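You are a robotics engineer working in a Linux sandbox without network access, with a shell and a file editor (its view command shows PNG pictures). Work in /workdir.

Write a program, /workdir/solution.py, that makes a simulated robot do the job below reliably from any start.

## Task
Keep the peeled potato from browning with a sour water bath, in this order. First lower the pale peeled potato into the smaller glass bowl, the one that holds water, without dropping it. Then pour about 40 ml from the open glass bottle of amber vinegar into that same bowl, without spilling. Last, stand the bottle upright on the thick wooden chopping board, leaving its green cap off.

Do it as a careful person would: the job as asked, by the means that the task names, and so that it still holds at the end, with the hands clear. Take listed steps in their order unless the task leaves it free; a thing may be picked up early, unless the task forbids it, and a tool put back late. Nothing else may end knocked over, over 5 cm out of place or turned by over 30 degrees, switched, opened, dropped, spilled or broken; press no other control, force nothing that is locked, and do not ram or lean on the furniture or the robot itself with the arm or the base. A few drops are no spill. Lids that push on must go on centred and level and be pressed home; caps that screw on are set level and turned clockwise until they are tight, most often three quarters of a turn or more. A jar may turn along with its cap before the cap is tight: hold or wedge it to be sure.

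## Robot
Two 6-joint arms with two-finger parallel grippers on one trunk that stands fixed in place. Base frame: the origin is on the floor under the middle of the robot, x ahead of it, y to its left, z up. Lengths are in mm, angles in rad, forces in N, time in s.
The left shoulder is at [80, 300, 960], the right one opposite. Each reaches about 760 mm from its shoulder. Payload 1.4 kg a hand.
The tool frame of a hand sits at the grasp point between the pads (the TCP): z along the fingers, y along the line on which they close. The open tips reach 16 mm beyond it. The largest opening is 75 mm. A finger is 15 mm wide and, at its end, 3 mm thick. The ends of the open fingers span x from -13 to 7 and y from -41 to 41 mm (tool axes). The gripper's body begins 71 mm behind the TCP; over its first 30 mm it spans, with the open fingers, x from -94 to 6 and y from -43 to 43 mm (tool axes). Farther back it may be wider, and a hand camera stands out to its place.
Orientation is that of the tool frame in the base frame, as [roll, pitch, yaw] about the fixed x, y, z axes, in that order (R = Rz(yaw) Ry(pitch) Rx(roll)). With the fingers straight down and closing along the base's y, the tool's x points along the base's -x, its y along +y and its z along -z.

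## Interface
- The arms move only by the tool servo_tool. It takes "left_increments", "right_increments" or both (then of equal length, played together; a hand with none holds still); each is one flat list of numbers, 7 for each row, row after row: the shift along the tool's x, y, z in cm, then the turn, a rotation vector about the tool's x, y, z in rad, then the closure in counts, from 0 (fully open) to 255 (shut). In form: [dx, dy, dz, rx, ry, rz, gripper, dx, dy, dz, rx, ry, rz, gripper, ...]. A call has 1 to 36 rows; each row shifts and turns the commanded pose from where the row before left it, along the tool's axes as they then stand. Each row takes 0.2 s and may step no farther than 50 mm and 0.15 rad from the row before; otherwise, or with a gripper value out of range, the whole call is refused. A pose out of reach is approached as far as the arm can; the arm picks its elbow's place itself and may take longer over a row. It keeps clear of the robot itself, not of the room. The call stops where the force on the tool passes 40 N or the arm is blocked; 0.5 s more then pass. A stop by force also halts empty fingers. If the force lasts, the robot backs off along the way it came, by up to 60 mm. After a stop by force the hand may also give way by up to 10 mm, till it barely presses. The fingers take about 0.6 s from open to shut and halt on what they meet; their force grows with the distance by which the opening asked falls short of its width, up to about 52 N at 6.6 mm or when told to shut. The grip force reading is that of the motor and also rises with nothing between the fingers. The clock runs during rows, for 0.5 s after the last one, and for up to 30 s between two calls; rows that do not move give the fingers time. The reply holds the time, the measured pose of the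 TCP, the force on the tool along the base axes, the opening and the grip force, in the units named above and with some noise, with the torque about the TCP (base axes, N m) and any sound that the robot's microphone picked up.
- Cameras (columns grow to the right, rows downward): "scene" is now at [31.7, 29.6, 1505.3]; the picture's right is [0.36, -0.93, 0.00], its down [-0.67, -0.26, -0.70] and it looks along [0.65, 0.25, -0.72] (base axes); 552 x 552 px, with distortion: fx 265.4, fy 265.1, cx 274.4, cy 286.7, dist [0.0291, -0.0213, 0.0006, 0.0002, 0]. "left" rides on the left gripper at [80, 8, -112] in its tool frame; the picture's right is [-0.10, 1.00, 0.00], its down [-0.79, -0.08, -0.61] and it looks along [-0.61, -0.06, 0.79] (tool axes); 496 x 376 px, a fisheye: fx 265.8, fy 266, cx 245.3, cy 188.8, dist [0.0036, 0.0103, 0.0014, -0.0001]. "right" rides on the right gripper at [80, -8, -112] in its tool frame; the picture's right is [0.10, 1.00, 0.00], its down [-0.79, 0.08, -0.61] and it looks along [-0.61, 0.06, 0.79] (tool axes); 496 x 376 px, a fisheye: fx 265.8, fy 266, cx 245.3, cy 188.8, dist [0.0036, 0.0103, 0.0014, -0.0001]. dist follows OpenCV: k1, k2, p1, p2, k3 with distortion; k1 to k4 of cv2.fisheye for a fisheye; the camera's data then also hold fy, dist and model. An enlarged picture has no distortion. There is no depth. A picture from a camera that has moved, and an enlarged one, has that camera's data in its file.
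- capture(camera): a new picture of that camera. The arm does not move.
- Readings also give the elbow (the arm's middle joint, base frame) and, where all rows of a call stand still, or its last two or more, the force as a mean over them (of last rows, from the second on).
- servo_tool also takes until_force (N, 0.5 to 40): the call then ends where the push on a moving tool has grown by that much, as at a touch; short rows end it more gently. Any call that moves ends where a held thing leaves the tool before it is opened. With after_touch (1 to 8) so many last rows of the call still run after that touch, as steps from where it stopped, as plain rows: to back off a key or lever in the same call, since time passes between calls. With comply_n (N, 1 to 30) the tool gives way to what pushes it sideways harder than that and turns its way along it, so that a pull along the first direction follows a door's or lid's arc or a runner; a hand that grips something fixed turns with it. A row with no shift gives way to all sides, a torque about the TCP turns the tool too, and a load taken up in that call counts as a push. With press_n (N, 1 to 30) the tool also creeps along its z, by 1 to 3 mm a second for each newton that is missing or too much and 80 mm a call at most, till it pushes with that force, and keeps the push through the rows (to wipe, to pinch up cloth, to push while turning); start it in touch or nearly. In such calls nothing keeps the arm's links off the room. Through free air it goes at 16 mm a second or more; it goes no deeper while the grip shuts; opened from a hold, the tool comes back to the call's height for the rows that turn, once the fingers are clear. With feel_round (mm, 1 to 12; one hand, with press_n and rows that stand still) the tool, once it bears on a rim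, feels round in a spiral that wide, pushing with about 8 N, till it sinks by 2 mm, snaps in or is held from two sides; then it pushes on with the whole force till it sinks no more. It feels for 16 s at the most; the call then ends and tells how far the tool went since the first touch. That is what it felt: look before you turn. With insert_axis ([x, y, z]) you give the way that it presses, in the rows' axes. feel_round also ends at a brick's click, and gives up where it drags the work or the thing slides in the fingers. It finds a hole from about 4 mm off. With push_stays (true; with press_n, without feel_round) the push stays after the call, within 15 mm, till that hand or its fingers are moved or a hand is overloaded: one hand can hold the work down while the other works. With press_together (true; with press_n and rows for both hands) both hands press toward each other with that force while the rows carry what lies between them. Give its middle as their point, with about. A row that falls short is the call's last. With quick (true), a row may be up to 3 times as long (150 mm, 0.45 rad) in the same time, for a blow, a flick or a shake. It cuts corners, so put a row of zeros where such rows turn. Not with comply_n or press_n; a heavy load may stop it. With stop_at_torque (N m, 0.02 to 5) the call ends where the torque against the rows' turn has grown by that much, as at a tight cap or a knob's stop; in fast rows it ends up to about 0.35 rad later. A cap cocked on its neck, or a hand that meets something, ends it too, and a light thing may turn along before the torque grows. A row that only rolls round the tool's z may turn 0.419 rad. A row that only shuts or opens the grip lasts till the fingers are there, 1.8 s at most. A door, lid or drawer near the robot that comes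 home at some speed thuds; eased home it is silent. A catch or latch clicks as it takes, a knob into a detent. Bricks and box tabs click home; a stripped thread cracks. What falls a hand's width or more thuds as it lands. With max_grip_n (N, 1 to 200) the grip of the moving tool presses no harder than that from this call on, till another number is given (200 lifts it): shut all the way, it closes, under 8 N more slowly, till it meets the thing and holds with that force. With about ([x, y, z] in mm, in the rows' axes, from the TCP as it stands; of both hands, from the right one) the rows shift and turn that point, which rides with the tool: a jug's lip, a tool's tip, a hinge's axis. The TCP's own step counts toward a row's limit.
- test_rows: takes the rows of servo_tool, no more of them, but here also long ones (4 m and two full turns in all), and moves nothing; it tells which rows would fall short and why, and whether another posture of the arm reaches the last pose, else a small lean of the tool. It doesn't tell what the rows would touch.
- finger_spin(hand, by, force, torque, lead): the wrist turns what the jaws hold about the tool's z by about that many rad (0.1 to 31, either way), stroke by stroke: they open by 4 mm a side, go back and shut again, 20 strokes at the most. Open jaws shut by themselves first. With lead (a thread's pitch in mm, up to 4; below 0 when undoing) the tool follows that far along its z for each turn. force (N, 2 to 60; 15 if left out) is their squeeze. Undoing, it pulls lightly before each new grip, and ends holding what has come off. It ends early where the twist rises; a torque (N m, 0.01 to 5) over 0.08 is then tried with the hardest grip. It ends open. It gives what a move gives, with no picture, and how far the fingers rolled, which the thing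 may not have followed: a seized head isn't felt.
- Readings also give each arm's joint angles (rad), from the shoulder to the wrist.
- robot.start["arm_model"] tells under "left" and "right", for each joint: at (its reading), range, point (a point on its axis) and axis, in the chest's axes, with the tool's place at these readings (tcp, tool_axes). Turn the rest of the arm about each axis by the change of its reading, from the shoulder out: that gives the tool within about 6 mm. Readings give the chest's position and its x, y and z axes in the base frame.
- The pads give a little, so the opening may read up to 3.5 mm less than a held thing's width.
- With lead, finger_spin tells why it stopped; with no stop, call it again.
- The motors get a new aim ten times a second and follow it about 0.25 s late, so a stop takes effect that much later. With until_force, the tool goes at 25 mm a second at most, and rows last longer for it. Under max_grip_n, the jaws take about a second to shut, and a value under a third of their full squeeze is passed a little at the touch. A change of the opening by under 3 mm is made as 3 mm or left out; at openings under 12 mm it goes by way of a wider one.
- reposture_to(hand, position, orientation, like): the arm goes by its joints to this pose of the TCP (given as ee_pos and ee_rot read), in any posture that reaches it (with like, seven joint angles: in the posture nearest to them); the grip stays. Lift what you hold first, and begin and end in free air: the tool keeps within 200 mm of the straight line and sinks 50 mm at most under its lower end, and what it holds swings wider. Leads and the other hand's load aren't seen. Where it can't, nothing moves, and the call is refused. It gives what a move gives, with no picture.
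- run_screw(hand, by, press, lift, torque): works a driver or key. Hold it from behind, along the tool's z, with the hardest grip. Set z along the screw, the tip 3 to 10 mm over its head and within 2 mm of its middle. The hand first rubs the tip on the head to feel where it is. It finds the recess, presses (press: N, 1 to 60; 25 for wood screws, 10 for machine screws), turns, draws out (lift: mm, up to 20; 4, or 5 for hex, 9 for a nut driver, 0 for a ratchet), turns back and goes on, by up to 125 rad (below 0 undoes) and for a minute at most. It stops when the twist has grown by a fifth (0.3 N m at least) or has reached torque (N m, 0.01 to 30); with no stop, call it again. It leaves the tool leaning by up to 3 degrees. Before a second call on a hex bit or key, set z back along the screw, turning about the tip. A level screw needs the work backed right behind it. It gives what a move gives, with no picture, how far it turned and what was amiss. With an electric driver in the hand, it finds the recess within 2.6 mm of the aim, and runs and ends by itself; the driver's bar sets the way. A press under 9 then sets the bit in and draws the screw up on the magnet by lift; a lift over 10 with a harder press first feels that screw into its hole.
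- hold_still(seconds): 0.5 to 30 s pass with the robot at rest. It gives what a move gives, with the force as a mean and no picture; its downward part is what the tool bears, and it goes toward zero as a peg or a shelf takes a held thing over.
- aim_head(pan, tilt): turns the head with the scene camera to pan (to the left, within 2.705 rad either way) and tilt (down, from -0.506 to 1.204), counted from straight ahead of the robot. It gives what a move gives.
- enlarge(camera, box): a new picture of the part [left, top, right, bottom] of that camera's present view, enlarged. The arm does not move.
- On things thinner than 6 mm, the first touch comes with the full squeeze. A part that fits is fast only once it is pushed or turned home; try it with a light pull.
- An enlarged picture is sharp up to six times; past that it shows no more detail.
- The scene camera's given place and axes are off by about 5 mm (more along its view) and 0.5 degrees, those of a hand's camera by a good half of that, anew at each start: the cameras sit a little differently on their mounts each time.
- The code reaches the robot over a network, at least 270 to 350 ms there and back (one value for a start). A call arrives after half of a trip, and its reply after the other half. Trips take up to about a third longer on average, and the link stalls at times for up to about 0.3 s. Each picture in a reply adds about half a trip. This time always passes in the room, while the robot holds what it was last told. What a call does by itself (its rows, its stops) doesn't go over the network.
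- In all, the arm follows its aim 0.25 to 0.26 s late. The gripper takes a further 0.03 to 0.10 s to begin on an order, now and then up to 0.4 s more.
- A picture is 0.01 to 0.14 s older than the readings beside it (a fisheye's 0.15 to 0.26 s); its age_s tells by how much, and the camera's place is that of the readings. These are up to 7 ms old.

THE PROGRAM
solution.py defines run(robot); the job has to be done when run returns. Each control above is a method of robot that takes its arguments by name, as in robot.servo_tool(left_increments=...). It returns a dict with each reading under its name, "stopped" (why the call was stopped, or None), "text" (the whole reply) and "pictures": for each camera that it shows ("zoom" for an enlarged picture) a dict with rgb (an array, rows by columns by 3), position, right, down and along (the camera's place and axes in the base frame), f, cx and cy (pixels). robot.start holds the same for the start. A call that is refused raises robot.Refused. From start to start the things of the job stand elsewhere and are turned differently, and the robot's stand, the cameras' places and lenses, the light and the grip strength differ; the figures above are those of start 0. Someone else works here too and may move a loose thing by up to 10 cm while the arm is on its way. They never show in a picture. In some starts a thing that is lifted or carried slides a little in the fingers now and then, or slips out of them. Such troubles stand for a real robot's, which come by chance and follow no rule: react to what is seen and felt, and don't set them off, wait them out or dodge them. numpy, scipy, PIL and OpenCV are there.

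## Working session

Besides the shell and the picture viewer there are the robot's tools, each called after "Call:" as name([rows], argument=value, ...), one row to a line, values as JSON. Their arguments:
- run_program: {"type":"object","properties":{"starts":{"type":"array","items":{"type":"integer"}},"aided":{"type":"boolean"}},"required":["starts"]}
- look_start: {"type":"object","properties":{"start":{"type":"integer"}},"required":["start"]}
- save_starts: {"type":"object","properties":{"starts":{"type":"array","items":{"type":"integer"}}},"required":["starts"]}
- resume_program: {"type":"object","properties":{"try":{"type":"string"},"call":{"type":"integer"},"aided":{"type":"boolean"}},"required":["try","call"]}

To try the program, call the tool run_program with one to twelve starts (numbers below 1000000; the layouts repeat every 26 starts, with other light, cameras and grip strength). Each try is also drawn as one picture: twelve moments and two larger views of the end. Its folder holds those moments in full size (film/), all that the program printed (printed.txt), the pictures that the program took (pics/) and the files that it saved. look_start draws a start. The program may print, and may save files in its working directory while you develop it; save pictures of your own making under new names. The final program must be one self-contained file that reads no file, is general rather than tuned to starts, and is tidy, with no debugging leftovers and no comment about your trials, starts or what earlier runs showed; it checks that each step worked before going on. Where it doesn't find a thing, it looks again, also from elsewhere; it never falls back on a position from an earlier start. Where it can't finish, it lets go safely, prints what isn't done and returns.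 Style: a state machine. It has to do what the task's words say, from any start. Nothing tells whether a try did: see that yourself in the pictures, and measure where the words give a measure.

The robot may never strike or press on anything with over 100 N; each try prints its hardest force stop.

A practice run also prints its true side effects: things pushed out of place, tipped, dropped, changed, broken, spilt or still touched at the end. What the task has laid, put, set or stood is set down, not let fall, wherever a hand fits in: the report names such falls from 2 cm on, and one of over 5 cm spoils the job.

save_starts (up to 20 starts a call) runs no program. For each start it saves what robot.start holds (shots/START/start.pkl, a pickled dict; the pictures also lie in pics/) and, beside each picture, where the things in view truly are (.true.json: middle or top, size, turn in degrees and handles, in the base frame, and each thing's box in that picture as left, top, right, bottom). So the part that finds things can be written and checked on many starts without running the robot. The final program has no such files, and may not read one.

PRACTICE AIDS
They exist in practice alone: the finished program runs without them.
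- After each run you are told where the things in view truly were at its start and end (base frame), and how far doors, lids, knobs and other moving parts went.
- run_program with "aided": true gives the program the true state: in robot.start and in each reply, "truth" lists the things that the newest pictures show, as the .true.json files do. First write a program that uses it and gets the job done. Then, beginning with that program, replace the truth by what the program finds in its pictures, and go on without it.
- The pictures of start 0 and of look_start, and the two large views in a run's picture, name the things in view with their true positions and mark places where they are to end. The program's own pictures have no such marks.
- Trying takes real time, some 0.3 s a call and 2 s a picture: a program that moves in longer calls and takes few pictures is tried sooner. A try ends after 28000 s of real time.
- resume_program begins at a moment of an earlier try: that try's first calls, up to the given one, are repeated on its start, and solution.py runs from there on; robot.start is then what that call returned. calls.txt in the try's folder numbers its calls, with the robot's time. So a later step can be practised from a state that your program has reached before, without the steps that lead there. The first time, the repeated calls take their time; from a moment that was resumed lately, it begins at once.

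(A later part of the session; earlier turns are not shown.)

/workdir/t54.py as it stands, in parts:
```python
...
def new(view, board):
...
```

View /workdir/end_044.png

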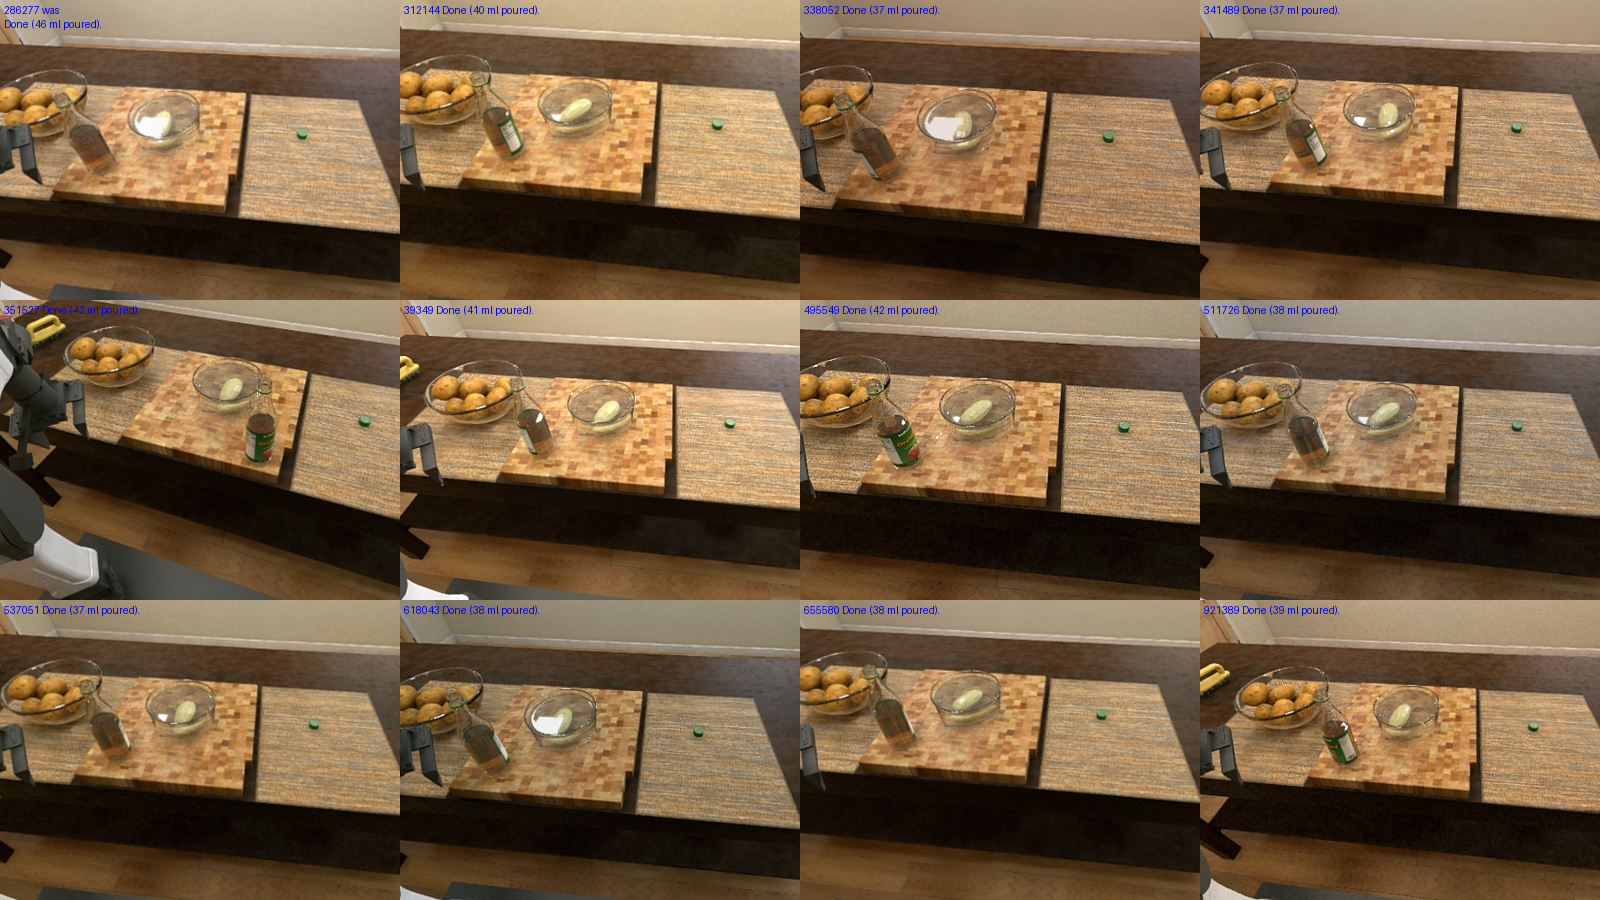

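View /workdir/runs/044_start286277/film.png

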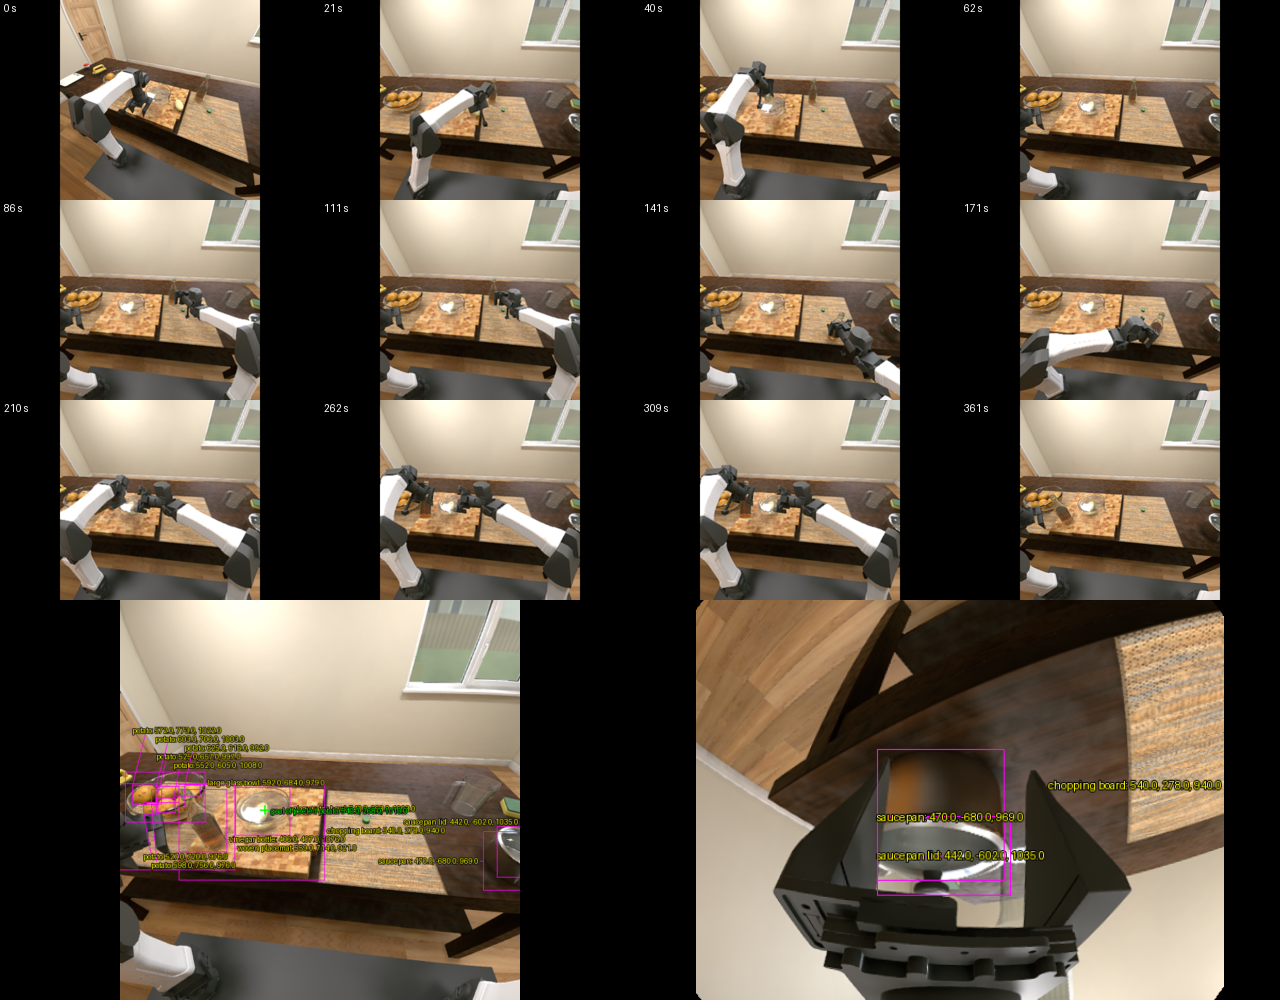

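```bash
cd /workdir; wc -l src/*.py; cat src/y_job.py
```

```text
   279 src/a_base.py
   178 src/c_things.py
   319 src/d_vision.py
     8 src/dev.py
   103 src/e_register.py
   315 src/f_plan.py
   230 src/g_arm.py
    30 src/x1.py
    11 src/x2.py
    14 src/x3.py
    38 src/x4.py
    24 src/x5.py
    20 src/x6.py
     9 src/x7.py
    44 src/x8.py
   458 src/y_job.py
    33 src/z_x3.py
    38 src/z_x4.py
    38 src/z_x5.py
  2189 total


# ---------------------------------------------------------------- the job

class Job:
    """A state machine: each state does one step, checks it, and returns the next state."""

    HEAD_AIMS = ((0.1, 0.75), (0.3, 0.8), (-0.15, 0.75), (0.1, 0.55), (0.1, 0.95))
    SHOWINGS = ((rad(38.0), -0.05), (rad(33.0), 0.1), (rad(50.0), -0.15))  # the bottle's tilt and azimuth
    MOST_STEPS, MOST_SETBACKS, MOST_SIPS, MOST_RELAYS = 150, 12, 20, 5

    def __init__(self, robot):
        self.robot, self.scene, self.head, self.dose = robot, Scene(), Head(robot), Dose()
        self.left, self.right = Arm(robot, "left", self.scene), Arm(robot, "right", self.scene)
        self.troubles = (Setback, robot.Refused, np.linalg.LinAlgError, cv2.error)
        self.soaking = self.standing = self.retried = False
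        self.setbacks = self.sips = self.showings = self.relays = self.false_alarms = 0
        self.tipped = self.shown = self.sighted = self.doubted = self.overseen = None
        self.lags = []  # by how much the bottle's tilt has trailed its aim

    def run(self):
        state = self.clear_view
        for _ in range(self.MOST_STEPS):
            log('STATE', state.__name__)  # DEV
            try:
                state = state()
            except self.troubles as trouble:
                print("Setback:", trouble)
                log('SETBACK', trouble)  # DEV
                self.setbacks += 1
                state = self.recover if self.setbacks < self.MOST_SETBACKS else self.give_up
            if state is None:
                break
        else:
            self.give_up()
        self.report()

    # -- looking

    def find_board_and_bowl(self):
        scene, head = self.scene, self.head
        board = find_board(head.view)
        overview = board and head.zoom(level_grid(board.centre, 235.0, 470.0))
        board = board and refine_board(overview, board)
        if not board:
            return False
        bowl, seen = find_bowl(overview, board.centre, 170.0, np.zeros(overview.rgb.shape[:2], bool))
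        if seen > BOWL_SEEN:
            scene.board, scene.bowl, scene.overview = board, bowl, overview
        return seen > BOWL_SEEN

    def find_potato(self, zoom):
        """Look for the potato on the board, then beside it, with a camera that enlarges round given points."""
        board, bowl = self.scene.board, self.scene.bowl
        for place in (board.centre, board.centre - 340.0 * board.axes[:, 1]):
            potato, seen = PotatoFinder(zoom(level_grid(place, 235.0, 470.0)), board).search(place, 300.0)
            if seen > POTATO_SEEN and bowl.distance(potato.centre) > 8.0:
                return potato
        return None

    def find_bottle(self, zoom, last):
        """Look for the standing bottle where it was last seen, then beside the board, then on it."""
        board = self.scene.board
        for place in ([last.foot] if last else []) + [board.centre - 340.0 * board.axes[:, 1], board.centre]:
            view = zoom([level_grid(place * [1, 1, 0] + z * UP, 190.0, 380.0) for z in (TABLE_TOP, 1170.0)])
            bottle = BottleFinder(view).search(board.put(level_grid(place, 260.0, 2.0).reshape(-1, 3)))[0]
            finder = BottleFinder(zoom(bottle.hull()))
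            upright, leaning = finder.fit(bottle, 2.0, 0.01), finder.fit(bottle, 6.0, 0.045)
            leans = leaning[2] > upright[2] + 0.08 and leaning[0].tilt > rad(1.5)
            bottle, ring, outline = leaning if leans else upright
            log('bottle', bottle.foot, deg(bottle.tilt), ring, outline, 'leaning', deg(leaning[0].tilt), leaning[2] - upright[2])  # DEV
            if ring > RING_SEEN and outline > OUTLINE_SEEN:
                return board.stood(bottle, bottle.axis if leans else UP)
        return None

    def find_loose_things(self, zoom, last_bottle=None):
        """Look for the potato and the bottle, as far as they are still missing. Are both known now?"""
        scene = self.scene
        if not (self.soaking or scene.potato):
            self.soaking = potato_shows_in(scene.bowl, zoom(level_grid(scene.board.centre, 235.0, 470.0)), scene.board)
            scene.potato = None if self.soaking else self.find_potato(zoom)
        scene.bottle = scene.bottle or self.find_bottle(zoom, last_bottle)
        scene.open_wood = (~covered(scene.overview, scene.things(), 4)).astype(np.float32)
        return bool(scene.bottle and (self.soaking or scene.potato))

    def bowl_view(self):
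        """The head camera's picture of the bowl's surroundings, and what the arms may hide of it."""
        view = self.head.zoom(level_grid(self.scene.bowl.rim, 190.0, 380.0))
        return view, self.left.hides(view) | self.right.hides(view)

    def bowl_stays(self):
        """Look past the arms: false if enough of the bowl's place is in view, and the bowl is not there."""
        bowl, (view, hidden) = self.scene.bowl, self.bowl_view()
        if sample(hidden.astype(np.float32), view.project(circle(bowl.rim, BOWL_RADIUS))).mean() > 0.6:
            return True
        return find_bowl(view, bowl.foot, 3.0, hidden, share=0.3)[1] > BOWL_SEEN - 0.1 * self.false_alarms

    def find_bowl_anew(self):
        view, hidden = self.bowl_view()
        bowl, seen = find_bowl(view, self.scene.bowl.foot, 115.0, hidden)
        if seen < BOWL_SEEN:
            raise Setback("the bowl is not to be seen")
        log('BOWL MOVED', bowl.foot - self.scene.bowl.foot)  # DEV
        self.false_alarms += norm(bowl.foot - self.scene.bowl.foot) < 4.0
        self.scene.bowl = bowl

    def check_bottle_stays(self):
        """The head camera tells a shift along the hand's line of sight, which the hand's own can miss. Could it see?"""
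        if self.overseen is None:
            return False
        view = self.head.zoom(self.overseen.hull())
        neck = view.project(self.overseen.at(RING_HEIGHT)[None])
        hidden = (self.left.hides(view) | self.right.hides(view)).astype(np.float32)
        in_sight = view.shows(neck, 8)[0] and not sample(hidden, neck)[0]
        log('overseen', in_sight, BottleFinder(view).fit(self.overseen, 2.0, 0.01)[1:])  # DEV
        if in_sight and BottleFinder(view).fit(self.overseen, 2.0, 0.01)[1] < 2.0 * RING_SEEN:
            raise Setback("the bottle is not where it was")
        return in_sight

    def calibrate(self, arm):
        """Learn where the arm truly is, from a view of the board taken well clear of everything."""
        arm.travel(required(arm.planner.board_view(arm.camera), "view of the board"), 10.0)
        if not arm.locate()[1]:
            raise Setback(f"the {arm.side} hand's camera did not recognise the board")

    def sight_potato(self, arm):
        """Check from the hand that the potato still lies there. Gives how far it lies off along the closing line."""
        view, expected = arm.locate()[0], self.scene.potato
        potato, seen = PotatoFinder(view, self.scene.board, own_fingers(view, arm)).search(expected.centre, 60.0, expected)
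        shift, closing = potato.centre - expected.centre, unit(arm.pose[1][:, 1] * [1, 1, 0])
        log('potato at', shift, shift @ closing, deg(potato.yaw - expected.yaw) % 180, seen)  # DEV
        askew = abs(math.sin(potato.yaw - expected.yaw))
        confirmed = self.doubted and norm(self.doubted.centre - expected.centre) < 8.0
        if not confirmed and (seen < 0.4 * POTATO_SEEN or norm(shift) > 25.0 or abs(shift @ closing) > 12.0 or askew > 0.5):
            self.doubted = expected
            raise Setback("the potato is not where it was")
        return closing * np.clip(shift @ closing, -15.0, 15.0)

    def sight_bottle(self, arm, near):
        """Fit the standing bottle in the hand's picture: that tells its place, and the hand's height and tilt."""
        vouched = self.check_bottle_stays() or near
        scene, view = self.scene, arm.look()
        leeway = (2.0, 0.008, 0.3) if near else (8.0, 0.025, 0.7)
        bottle, ring, outline = BottleFinder(view, own_fingers(view, arm)).fit(scene.bottle, *leeway)
        log('sight', bottle.at(100) - scene.bottle.at(100), deg(bottle.axis[:2]), ring, outline)  # DEV
        if outline < 0.9 * OUTLINE_SEEN or not vouched and (outline < 1.1 * OUTLINE_SEEN or ring < 0.5 * RING_SEEN):
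            raise Setback("the bottle is not where it was")
        in_hand = bottle.moved(*inverse(*arm.pose))
        if not near:
            shift, spin = (scene.bottle.foot - bottle.foot) * UP, np.cross(bottle.axis, scene.bottle.axis)
            information = np.diag([0.0, 0.0, 1 / 3.0, 1 / 0.015, 1 / 0.015, 0.0]) ** 2
            arm.offsets.learn(arm.reading, bottle.at(100.0), shift, spin, information)
        scene.bottle = scene.board.stood(in_hand.moved(*arm.pose), scene.bottle.axis)

    # -- handling

    def lift_potato(self, arm):
        scene = self.scene
        self.calibrate(arm)
        before, near, (p, R), lifted = required(arm.planner.potato_grasp(), "grasp of the potato")
        arm.travel(before)
        shift = self.sight_potato(arm)
        arm.way_out = [before]
        arm.go([(near[0] + shift, R)], speed=80.0)
        shift = self.sight_potato(arm)
        arm.go([(p + shift, R)], speed=60.0)
        potato, scene.potato, self.retried = scene.potato.moved(shift, np.eye(3)), None, False
        arm.take(potato, 30.0, [lifted])

    def lay_potato(self, arm, above, lying):
        arm.way_out = [above]
        arm.go([(lying[0] + 20.0 * UP, lying[1])], 4.0, speed=60.0)
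        arm.look()  # DEV
        potato = arm.set_down(lying, [above], closure=12)
        arm.look()  # DEV
        arm.back_out()
        return potato

    def lay_potato_on_board(self, arm):
        """Lay the held potato where the left hand takes it easily: clear of the bowl, lengthwise to the shoulder."""
        board, bowl = self.scene.board, self.scene.bowl

        def unfit(centre, lengthwise):
            way = (centre - self.left.kinematics.base) * [1, 1, 0]
            return ((over(board.outside(centre), -50.0) / 10.0) ** 2 + (over(85.0, bowl.distance(centre + 60.0 * UP)) / 10.0) ** 2
                    + (over(np.linalg.norm(way, axis=-1), 540.0) / 30.0) ** 2
                    + (over(np.abs(np.cross(unit(way), lengthwise)[..., 2]), 0.5) / 0.1) ** 2)

        above, lying = required(arm.planner.potato_release(arm.held, board.centre, 200.0, unfit), "place for the potato")
        arm.travel(above, speed=120.0)
        arm.locate()
        self.scene.potato = self.lay_potato(arm, above, lying)
        arm.withdraw()

    def lift_bottle(self, arm):
        scene = self.scene
        self.calibrate(arm)
        standoff = beside(scene.bottle, *required(arm.planner.bottle_grasp(), "grasp of the bottle"), *STANDOFF)
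        arm.travel(standoff, 6.0)
        self.sight_bottle(arm, near=False)
        grasp = required(arm.planner.bottle_grasp(), "grasp of the bottle")
        arm.way_out = [standoff]
        arm.go([beside(scene.bottle, *grasp, NEAR_BOTTLE)], speed=80.0)
        self.sight_bottle(arm, near=True)
        lift = required(arm.planner.bottle_lift(grasp), "way to lift the bottle")
        arm.way_out = [beside(scene.bottle, *grasp, NEAR_BOTTLE), standoff]
        arm.go([beside(scene.bottle, *grasp)], speed=50.0)
        arm.look()  # DEV
        self.check_bottle_stays()
        self.retried = False
        bottle, scene.bottle = scene.board.stood(scene.bottle), None  # the jaws set a leaning bottle straight
        arm.take(bottle, 200.0, lift)
        arm.look()  # DEV

    def stand_bottle(self, arm, on_board):
        """Stand the held bottle on the board, or else beside it within the left arm's easy reach."""
        board, bowl = self.scene.board, self.scene.bowl

        def unfit(foot):
            if on_board:
                gap = bowl.distance(foot + BOWL_HEIGHT * UP)
                return (over(board.outside(foot), -80.0) / 10.0) ** 2 + (over(100.0, gap) / 15.0) ** 2
            reach = np.linalg.norm((foot - self.left.kinematics.base)[..., :2], axis=-1)
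            return (over(110.0, board.outside(foot)) / 15.0) ** 2 + (over(reach, 560.0) / 25.0) ** 2

        (p, R), *way_out = required(arm.planner.bottle_stand(arm.held, unfit), "place for the bottle")
        above = carrying(p + 55.0 * UP, R)
        arm.travel(above, 6.0, speed=110.0)
        arm.way_out = [above]
        self.scene.bottle = Bottle(board.put(arm.set_down((p, R), way_out).foot))
        arm.look()  # DEV
        arm.withdraw()

    # -- states

    def clear_view(self):
        for arm in (self.left, self.right):
            p = arm.pose[0]
            raised = [(p + [-10.0, 0.0, 140.0], FINGERS_DOWN)] if p[2] < 1000.0 else []
            bend = (np.array([290.0, 400.0 * arm.outward, 1045.0]), hand_axes(0.3 * arm.outward, 0.2))
            arm.glide(raised + ([bend] if abs(p[1]) < 400.0 else []) + [arm.rest])
        return self.survey

    def survey(self):
        """Find everything anew with the head camera, turning it as long as something is missing."""
        scene, last_bottle, board_found = self.scene, self.scene.bottle, False
        scene.potato = scene.bottle = None
        for aim in np.roll(self.HEAD_AIMS, -(self.setbacks // 3), axis=0).tolist():
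            self.head.aim(*aim)
            if self.find_board_and_bowl():
                board_found = True
                all_found = self.find_loose_things(self.head.zoom, last_bottle)
                self.overseen = scene.bottle
                if all_found:
                    return self.choose_step
        if not board_found:
            raise Setback("the board with the bowl was not found")
        return self.search_by_hand

    def search_by_hand(self):
        """Look for what the head camera cannot see from the hands' places."""
        board = self.scene.board
        for arm, aside in ((self.left, 100.0), (self.right, 300.0)):
            self.calibrate(arm)
            place = board.centre - aside * board.axes[:, 1] + 50.0 * UP
            arm.travel(required(arm.planner.lookout(arm.camera, place), "lookout"), 10.0)
            found = self.find_loose_things(arm.look)
            arm.withdraw()
            if found:
                return self.choose_step
        raise Setback(f"the {'potato' if self.scene.bottle else 'bottle'} was not found")

    def choose_step(self):
        """Go on with the first step that is not done. Only the left arm reaches the bowl; the right one may help it."""
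        self.standing = self.scene.board.outside(self.scene.bottle.foot) < -BOTTLE_RADIUS
        if self.soaking and self.dose.done() and self.standing:
            return None
        grasp, pick, relay = ((Planner.bottle_grasp, self.pick_bottle, self.relay_bottle) if self.soaking
                              else (Planner.potato_grasp, self.pick_potato, self.relay_potato))
        for most in (Planner.EASY, Planner.FAIR, Planner.HARD):
            if grasp(self.left.planner, most):
                return pick
            if self.relays < self.MOST_RELAYS and grasp(self.right.planner, most):
                return relay
        raise Setback(f"no hand reaches the {'bottle' if self.soaking else 'potato'}")

    def relay_potato(self):
        self.lift_potato(self.right)
        self.relays += 1
        self.lay_potato_on_board(self.right)
        return self.survey

    def pick_potato(self):
        self.lift_potato(self.left)
        return self.lower_potato

    def lower_potato(self):
        arm, floor = self.left, self.scene.bowl.foot + BOWL_FLOOR * UP

        def unfit(centre, _):
            return (((centre - floor)[..., :2] / 14.0) ** 2).sum(-1)

        above, lying = required(arm.planner.potato_release(arm.held, floor, 16.0, unfit), "way into the bowl")
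        arm.travel(above, speed=120.0)
        arm.locate()
        if not self.bowl_stays():
            return self.seek_bowl
        self.lay_potato(arm, above, lying)
        arm.withdraw()
        return self.survey

    def seek_bowl(self):
        """Take the potato out of the head camera's way, and look where the bowl stands now."""
        self.left.travel(self.left.rest, 20.0, speed=120.0)
        self.find_bowl_anew()
        return self.lower_potato

    def relay_bottle(self):
        self.lift_bottle(self.right)
        self.relays += 1
        self.stand_bottle(self.right, on_board=False)
        return self.survey

    def pick_bottle(self):
        if self.right.mount is None:
            self.calibrate(self.right)
            self.right.withdraw()
        self.lift_bottle(self.left)
        self.dose.new_grasp()
        return self.put_bottle_down if self.dose.done() else self.approach_bowl

    def approach_bowl(self):
        """Carry the bottle beside the bowl, and set the right hand's camera to watch its liquid."""
        arm, eye = self.left, self.right
        eye.withdraw()
        if not self.bowl_stays():
            self.find_bowl_anew()
        self.tipped = required(arm.planner.pour(arm.held, rad([55.0, 70.0, 88.0])), "way to pour")
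        self.shown = required(arm.planner.bottle_show(arm.held, *self.SHOWINGS[self.showings % 3]), "way to show the bottle")
        arm.travel(self.shown, 6.0, speed=110.0)
        eye.planner.reserved = [arm.planner.body(arm.planner.angles(*pose), arm.balls())
                                for pose in (self.shown, self.tipped(rad(45.0)), self.tipped(rad(85.0)))]
        eye.travel(required(eye.planner.watch(eye.camera, arm.held.moved(*self.shown), self.shown), "view of the bottle"), 6.0)
        self.sighted, self.lags = None, []
        return self.measure

    def measure(self):
        """Read the volume in the bottle off the liquid's line."""
        arm = self.left
        view = self.right.look(arm.held.moved(*arm.pose).hull())
        keep('holder', dict(pose=arm.pose, held=vars(arm.held), opening=arm.opening))  # DEV
        finder = BottleFinder(view)
        if self.sighted is None:
            self.sighted = finder.fit(arm.held.moved(*arm.pose), 12.0, 0.035, 0.5)[0].moved(*inverse(*arm.pose))
            log('first sighting', self.sighted.at(90) - arm.held.at(90), deg(np.cross(arm.held.axis, self.sighted.axis)))  # DEV
        bottle, ring, _ = finder.fit(self.sighted.moved(*arm.pose), 6.0, 0.03, 0.03)
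        level, seen = find_level(view, bottle)
        volume = liquid_volume(level, bottle.tilt)
        now = bottle.moved(*inverse(*arm.pose))
        log('MEASURE', 'slid', now.at(90) - self.sighted.at(90), deg(np.cross(self.sighted.axis, now.axis)), ring, _, 'tilt', deg(bottle.tilt), 'level', level, seen, 'V', volume)  # DEV
        if ring < RING_SEEN or seen < LEVEL_SEEN or not self.dose.believes(volume):
            self.showings += 1
            if self.showings % 3 == 0:
                raise Setback("the vinegar's level is not to be seen")
            return self.approach_bowl
        arm.held = Bottle(arm.held.foot + now.foot - self.sighted.foot, arm.held.axis + now.axis - self.sighted.axis)
        self.sighted, arm.weight = now, Bottle.EMPTY_WEIGHT + 0.0099 * volume
        self.dose.note(volume)
        log('POURED', self.dose.poured, 'tilt error', deg(self.dose.tilt_error))  # DEV
        if self.dose.done():
            return self.leave_bowl
        return self.sip if self.sips < self.MOST_SIPS else self.give_up

    def sip(self):
        """Tip the bottle over the bowl for a few seconds, and show it again."""
        arm, dose = self.left, self.dose
        if not self.bowl_stays():
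            self.right.withdraw()
            self.find_bowl_anew()
            return self.approach_bowl
        tilt, dry = dose.next_tilt(), rad(55.0)
        ready = tilt - rad(7.0)

        def tipping(first, last):
            return [self.tipped(t) for t in np.linspace(first, last, 5)[1:]]

        inward = arm.route(self.tipped(dry))
        arm.way_out, arm.trim = inward[::-1] + [self.shown], np.zeros(6)
        arm.play(paced(arm.aim, inward, 110.0) + paced(inward[-1], tipping(dry, ready), spin=0.25))
        self.lags.append(ready - arm.held.moved(*arm.pose).tilt)
        self.sips += 1
        aim, dose.last_sip = tilt + np.median(self.lags), (tilt, dose.USUAL_TIME)
        arm.glide(tipping(ready, aim), spin=0.12)
        began, tilts = arm.clock, [arm.held.moved(*arm.pose).tilt]
        self.lags.append(aim - tilts[0])
        while dose.time_for(tilts[-1]) > dose.LEAST_TIME + arm.clock - began + 0.7:
            arm.play([arm.aim] * 2)
            tilts.append(arm.held.moved(*arm.pose).tilt)
        dose.last_sip = (np.mean(tilts), dose.LEAST_TIME + arm.clock - began)
        log('SIP want', dose.next_amount(), 'tilt', deg(tilt), 'reached', deg(tilts[0]), deg(dose.last_sip[0]), 'for', dose.last_sip[1], 'lip', arm.held.moved(*arm.pose).at(233) - self.scene.bowl.rim, np.round(deg(tilts), 2).tolist())  # DEV
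        arm.go(tipping(tilt, dry) + arm.way_out, 10.0, speed=110.0, spin=0.5)
        arm.way_out = []
        return self.measure

    def leave_bowl(self):
        self.right.withdraw()
        self.right.planner.reserved = []
        if not self.bowl_stays():
            self.find_bowl_anew()
        return self.put_bottle_down

    def put_bottle_down(self):
        self.stand_bottle(self.left, on_board=True)
        return self.survey

    def recover(self):
        """Try once more with what the left hand still holds; else begin anew with empty hands."""
        if not self.left.held or self.retried:
            return self.clear_hands
        self.retried = True
        self.left.back_out()
        if isinstance(self.left.held, Potato):
            return self.seek_bowl
        return self.leave_bowl if self.dose.done() else self.approach_bowl

    def clear_hands(self):
        """Set down what the hands still hold, and draw them back."""
        for arm in (self.right, self.left):
            if arm.held:
                arm.back_out()
            if isinstance(arm.held, Bottle):
                self.stand_bottle(arm, on_board=self.dose.done() and arm is self.left)
            elif arm.held:
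                self.lay_potato_on_board(arm)
            elif self.scene.board:
                if arm.grip != OPEN:
                    arm.set_grip(OPEN)
                arm.withdraw()
            arm.planner.reserved = []
        return self.survey if self.scene.board else self.clear_view

    def give_up(self):
        for _ in range(3):
            try:
                self.clear_hands()
                break
            except self.troubles as trouble:
                print("The hands could not be cleared:", trouble)

    def report(self):
        steps = (("lowering the potato into the water", self.soaking), ("pouring the vinegar", self.dose.done()),
                 ("standing the bottle on the board", self.standing))
        undone = [name for name, done in steps if not done]
        print("Not done: " + "; ".join(undone) if undone else "Done", f"({self.dose.poured:.0f} ml poured).")


def run(robot):
    Job(robot).run()
```

```bash
cd /workdir; python3 - <<'E'
from PIL import Image, ImageDraw
d='runs/044_start286277/pics/'
fs=['005_scene','039_scene','058_scene','043_zoom','048_zoom','052_zoom','061_zoom','066_zoom','049_right','053_right','067_right','071_right']
W,H=400,360
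M=Image.new('RGB',(W*4,H*3))
for i,f in enumerate(fs):
    im=Image.open(d+f+'.png').convert('RGB')
    if 'scene' in f: im=im.crop((180,170,420,386))
    s=min(W/im.width,H/im.height); im=im.resize((int(im.width*s),int(im.height*s)),Image.LANCZOS)
    ImageDraw.Draw(im).text((4,4),f,fill=(0,0,255))
    M.paste(im,((i%4)*W,(i//4)*H))
M.save('m.png')
E
grep -n "class Dose" -A95 src/*.py | cut -d- -f3- | cut -c1-170
```

```text
src/c_things.py:125:class Dose:
    """The account of the vinegar, with a model of its flow: what a tilted bottle cannot keep drains as over a weir."""

    WANTED, ENOUGH = 40.0, 36.5  # ml
    RATE, LEAST_TIME, USUAL_TIME, MOST_TIME = 0.0137, 2.4, 5.5, 9.0
    TILTS = rad(np.arange(50.0, 90.0, 0.05))

    def __init__(self):
        mouth = BOTTLE_PROFILE[-1, 1] - BOTTLE_WALL
        self.kept = [liquid_volume(BOTTLE_HEIGHT - mouth * math.tan(tilt), tilt) for tilt in self.TILTS]
        self.poured, self.volume, self.last_sip, self.doubted = 0.0, None, None, math.inf
        self.new_grasp()

    def new_grasp(self):
        """Till it has been seen to flow, reckon with a bottle that is steeper than the arm reads."""
        self.sips, self.tilt_error = [], rad(4.0)

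    def done(self):
        return self.poured >= self.ENOUGH

    def drained(self, volume, tilt, seconds):
        excess = over(volume, np.interp(tilt, self.TILTS, self.kept))
        return excess * (1.0 - (1.0 + self.RATE * np.sqrt(excess) * seconds) ** -2)

    def next_amount(self):
        """The greater part of what is missing, and at last all of it."""
        missing = self.WANTED - self.poured
        return min(missing, np.clip(0.6 * missing, 6.0, 20.0))

    def next_tilt(self):
        amounts = self.drained(self.volume, self.TILTS, self.USUAL_TIME)
        return self.TILTS[np.abs(amounts - self.next_amount()).argmin()] - self.tilt_error

    def time_for(self, tilt):
        """How long the next sip has to last at the tilt that the bottle has come to."""
        times = np.arange(self.LEAST_TIME, self.MOST_TIME, 0.1)
        return times[np.abs(self.drained(self.volume, tilt + self.tilt_error, times) - self.next_amount()).argmin()]

    def believes(self, volume):
        """A volume that the last sip can hardly explain counts only when it is read twice."""
        believed = self.last_sip is None or -6.0 < self.volume - volume < 40.0 or abs(volume - self.doubted) < 6.0
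        self.doubted = math.inf if believed else volume
        return believed

    def note(self, volume):
        """Take in a measured volume, and find the greatest error of the tilt that explains the latest sips."""
        if self.last_sip is not None:
            self.poured += self.volume - volume
            self.sips.append((self.volume, *self.last_sip, self.volume - volume))
            errors = rad(np.arange(-9.0, 9.0, 0.05))
            misfit = sum(0.7 ** age * (self.drained(before, tilt + errors, seconds) - amount) ** 2
                         for age, (before, tilt, seconds, amount) in enumerate(reversed(self.sips)))
            self.tilt_error = errors[misfit < misfit.min() + 1.0].max()
        self.volume, self.last_sip = volume, None
```

View /workdir/m.png

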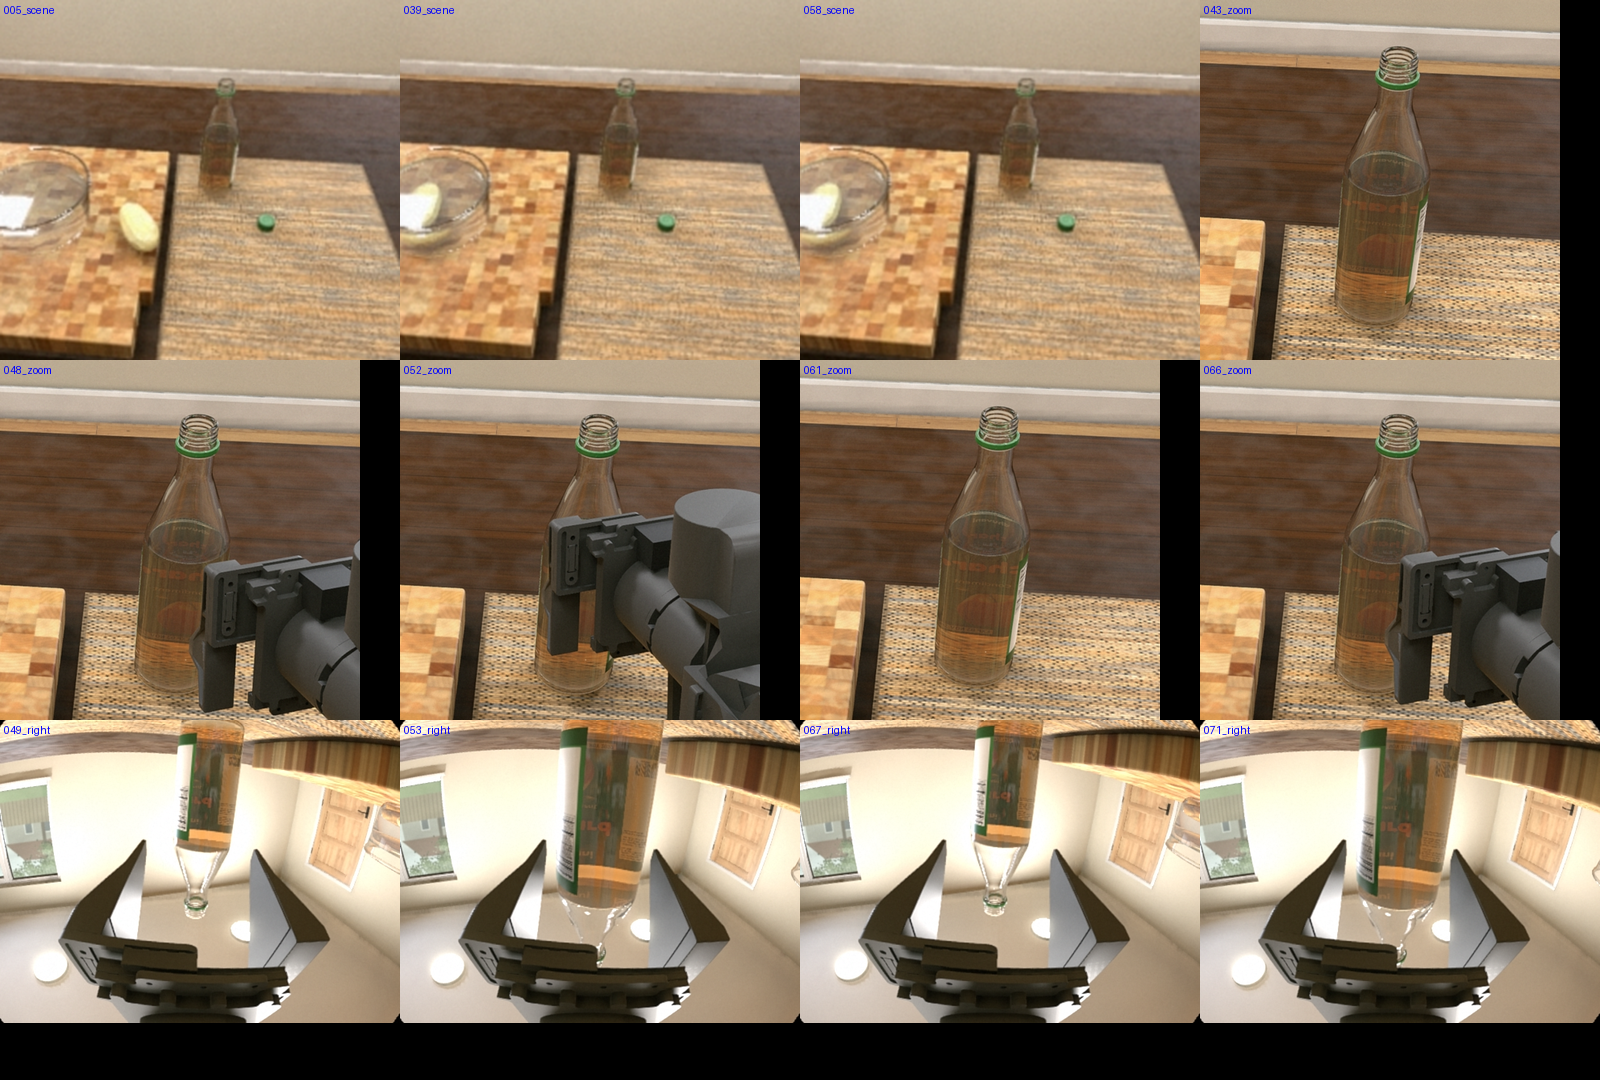

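```bash
cd /workdir; cat build.sh final.sh sm.sh; cat src/dev.py; ./build.sh; md5sum solution.py old/final_1.py
```

```text
#!/bin/bash
cd /workdir; cat src/a_base.py src/dev.py src/[b-h]_*.py src/y_job.py "$@" > solution.py; python3 -m pyflakes solution.py 2>/dev/null | head; python3 -c "import ast;ast.parse(open('solution.py').read())"; wc -l solution.py
#!/bin/bash
cd /workdir; cat src/a_base.py src/[b-h]_*.py src/y_job.py | grep -v '# DEV$' > solution.py
python3 -c "import ast;ast.parse(open('solution.py').read())"; wc -l solution.py
#!/bin/bash
# summary of runs
for r in runs/$1_*; do echo "== $r $(grep -c SETBACK $r/log.txt) setbacks; max lead $(grep -o 'lead [0-9]* [0-9.]*' $r/log.txt | awk '{print $3}' | sort -n | tail -1); borne $(grep 'borne at' $r/log.txt | awk '{printf "%.0f ",$3}'); grips $(grep '^grip' $r/log.txt | awk '{printf "%s ",$2}')"
grep -E 'MEASURE|SIP|POURED' $r/log.txt | awk '/MEASURE/{v=$NF; s=$(NF-2)} /SIP/{printf "[%.0f@%.1f %.1fs]",$3,$8,$10} /POURED/{if(n++==0) printf "V0=%.0f ",v; else printf "%.1f(e%.1f,s%.2f) ",$2,$5,s} END{print ""}'
grep -hE 'sound|hear|MOVED' $r/log.txt | sed 's/.*lead//' | cut -c1-150; done
import pickle  # DEV
np.set_printoptions(precision=1, suppress=True, linewidth=220)  # DEV
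def log(*a):  # DEV
    with open('log.txt', 'a') as f: print(*[round(float(x), 3) if isinstance(x, (float, np.floating)) else x for x in a], file=f)  # DEV
def keep(name, data):  # DEV
    keep.n = getattr(keep, 'n', 0) + 1  # DEV
    with open('k%03d_%s.pkl' % (keep.n, name), 'wb') as f: pickle.dump(data, f)  # DEV
deg = np.degrees  # DEV
1890 solution.py
8c4f2466ea2af777920b8b10557e726b  solution.py
fbab4c7f09171f6381b7db83c86ac388  old/final_1.py
```

Call:
run_program(starts=[286277])

```text
start 286277: the program ran to its end; ended at 312 s after 145 calls; force stops 0; side effects: none; picture: runs/045_start286277/film.png
truly, at the start (base frame, mm): peeled potato middle [522.0, 93.0, 983.0], turned -150.0 degrees; glass water bowl middle [540.0, 268.0, 1003.0], turned 90.0 degrees; vinegar bottle middle [697.0, -38.0, 1038.0], turned 73.0 degrees; chopping board middle [540.0, 278.0, 940.0], turned 90.0 degrees; saucepan lid middle [442.0, -602.0, 1035.0], turned -70.0 degrees; saucepan middle [470.0, -680.0, 969.0], turned -70.0 degrees; potato middle [552.0, 605.0, 1008.0], turned -175.0 degrees; potato middle [525.0, 657.0, 997.0], turned 33.0 degrees
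truly, at the end (base frame, mm): glass water bowl middle [540.0, 268.0, 1003.0], turned 90.0 degrees; vinegar bottle middle [407.0, 411.0, 1076.0], turned 140.0 degrees; chopping board middle [540.0, 278.0, 940.0], turned 90.0 degrees; saucepan lid middle [442.0, -602.0, 1035.0], turned -70.0 degrees; saucepan middle [470.0, -680.0, 969.0], turned -70.0 degrees; potato middle [552.0, 605.0, 1008.0], turned -175.0 degrees; potato middle [525.0, 657.0, 997.0], turned 33.0 degrees; potato middle [527.0, 720.0, 976.0], turned 84.0 degrees; potato middle [625.0, 616.0, 992.0], turned 46.0 degrees; large glass bowl middle [592.0, 684.0, 979.0], turned 90.0 degrees; woven placemat middle [559.0, 714.0, 921.0], its own corners [[799.0, 519.0, 921.0], [799.0, 909.0, 921.0], [319.0, 909.0, 921.0], [319.0, 519.0, 921.0]], 100% lying open; potato middle [603.0, 706.0, 1003.0], turned -178.0 degrees; potato middle [572.0, 773.0, 1022.0], turned -175.0 degrees; potato middle [598.0, 756.0, 976.0], turned -172.0 degrees; potato middle [639.0, 689.0, 954.0], turned 95.0 degrees
Done (37 ml poured).
```

```bash
cd /workdir; ./final.sh; md5sum solution.py; ./sm.sh 045; grep -E '^sight|MEASURE|SIP|POURED|overseen|^bottle' runs/045_start286277/log.txt | cut -c1-260; grep -n "_SEEN" src/a_base.py src/d_vision.py | head; echo; echo "near outlines in earlier runs:"; for r in runs/04[0-2]_* runs/03[5-9]_*; do grep '^sight' $r/log.txt 2>/dev/null | awk '{print $NF}'; done | sort -n | head -20 | tr '\n' ' '
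```

```text
1847 solution.py
fbab4c7f09171f6381b7db83c86ac388  solution.py
== runs/045_start286277 0 setbacks; max lead 0.17; borne -0 -1 -3 ; grips 51.1 61.0 64.6 
V0=358 [20@77.6 8.7s]-1.9(e2.5,s0.83) [20@79.6 3.7s]-0.1(e0.8,s0.81) [20@81.2 3.7s]-0.3(e-1.0,s0.80) [20@82.6 7.4s]17.7(e-1.1,s0.83) [13@83.4 4.9s]28.7(e-1.2,s0.85) [7@83.4 5.0s]35.7(e-1.2,s0.86) [4@83.7 2.4s]36.7(e-1.2,s0.86) 
bottle [711.3 -43.9 919.8] 0.389 0.887 0.628 leaning 0.327 0.04
bottle [721.8 -43.4 912.7] 0.537 0.904 0.708 leaning 0.678 0.003
overseen True (0.9035575985908508, 0.620864987373352)
sight [-7.9  7.7 19.7] [-0.9 -0.7] 0.299 0.633
overseen True (0.9081323742866516, 0.5938748121261597)
sight [-2.7  5.1 -0.5] [0. 0.] 0.0 0.513
overseen True (0.8820639252662659, 0.48797309398651123)
bottle [ 362.6 -177.   921.3] 0.498 0.85 0.693 leaning 2.212 0.0
overseen True (0.8771772384643555, 0.7026668787002563)
sight [-3.1  4.6 11.8] [0.  0.4] 0.463 0.659
overseen True (0.8771183490753174, 0.5827094912528992)
sight [-0.1 -0.1  0.5] [0.3 0.2] 0.0 0.62
overseen True (0.8737413883209229, 0.46117067337036133)
MEASURE slid [-0.   0.   0.1] [-0. -0.  0.] 0.839 0.63 tilt 38.884 level 135.418 0.804 V 358.248
POURED 0.0 tilt error 4.0
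SIP want 20.0 tilt 77.85 reached 77.559 77.559 for 8.7 lip [-11.6  13.4  85.6] [77.56, 77.56, 77.56, 77.56, 77.56, 77.56]
MEASURE slid [-0.1  0.1  0.1] [ 0.  -0.1 -0. ] 0.822 0.661 tilt 38.778 level 136.182 0.834 V 360.117
POURED -1.869 tilt error 2.45
SIP want 20.0 tilt 79.3 reached 79.552 79.552 for 3.7 lip [-12.6  12.5  81.2] [79.55, 79.55]
MEASURE slid [-0.2 -0.   0. ] [ 0.  0. -0.] 0.814 0.643 tilt 38.929 level 135.452 0.805 V 358.32
POURED -0.072 tilt error 0.85
SIP want 20.0 tilt 80.95 reached 81.245 81.205 for 3.7 lip [-11.7  11.8  77.7] [81.24, 81.16]
MEASURE slid [-0.7  0.1 -0.4] [ 0.  -0.1 -0. ] 0.81 0.643 tilt 38.896 level 135.554 0.796 V 358.573
POURED -0.326 tilt error -1.0
SIP want 20.0 tilt 82.8 reached 82.728 82.64 for 7.4 lip [-11.8  10.5  74.4] [82.73, 82.62, 82.62, 82.62, 82.62]
MEASURE slid [-0.  -0.   0.6] [ 0.  0. -0.] 0.825 0.632 tilt 38.703 level 128.342 0.834 V 340.579
POURED 17.669 tilt error -1.1
SIP want 13.399 tilt 83.25 reached 83.397 83.397 for 4.9 lip [-10.5  11.6  71.8] [83.4, 83.4, 83.4]
MEASURE slid [-0.2  0.1  0.5] [ 0.   0.2 -0. ] 0.836 0.639 tilt 38.934 level 124.121 0.849 V 329.524
POURED 28.724 tilt error -1.2
SIP want 6.765 tilt 83.35 reached 83.438 83.437 for 5.0 lip [-9.8 11.1 72.1] [83.44, 83.44, 83.44]
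MEASURE slid [-0.4 -0.  -0.2] [ 0.  -0.1 -0. ] 0.814 0.646 tilt 38.895 level 121.502 0.859 V 322.544
POURED 35.704 tilt error -1.2
SIP want 4.296 tilt 83.45 reached 83.679 83.679 for 2.4 lip [-9.3 10.3 71.1] [83.68]
MEASURE slid [ 0.3 -0.   0. ] [-0.  0.  0.] 0.819 0.638 tilt 38.814 level 121.129 0.862 V 321.548
POURED 36.7 tilt error -1.25
bottle [412.2 418.9 959.9] 1.359 0.918 0.739 leaning 1.107 -0.004
src/d_vision.py:5:BOWL_SEEN, POTATO_SEEN, RING_SEEN, OUTLINE_SEEN, LEVEL_SEEN = 0.68, 0.25, 0.2, 0.5, 0.3

near outlines in earlier runs:
0.373 0.374 0.4 0.407 0.447 0.45 0.466 0.482 0.488 0.515 0.515 0.519 0.527 0.529 0.535 0.535 0.543 0.543 0.554 0.558 
```

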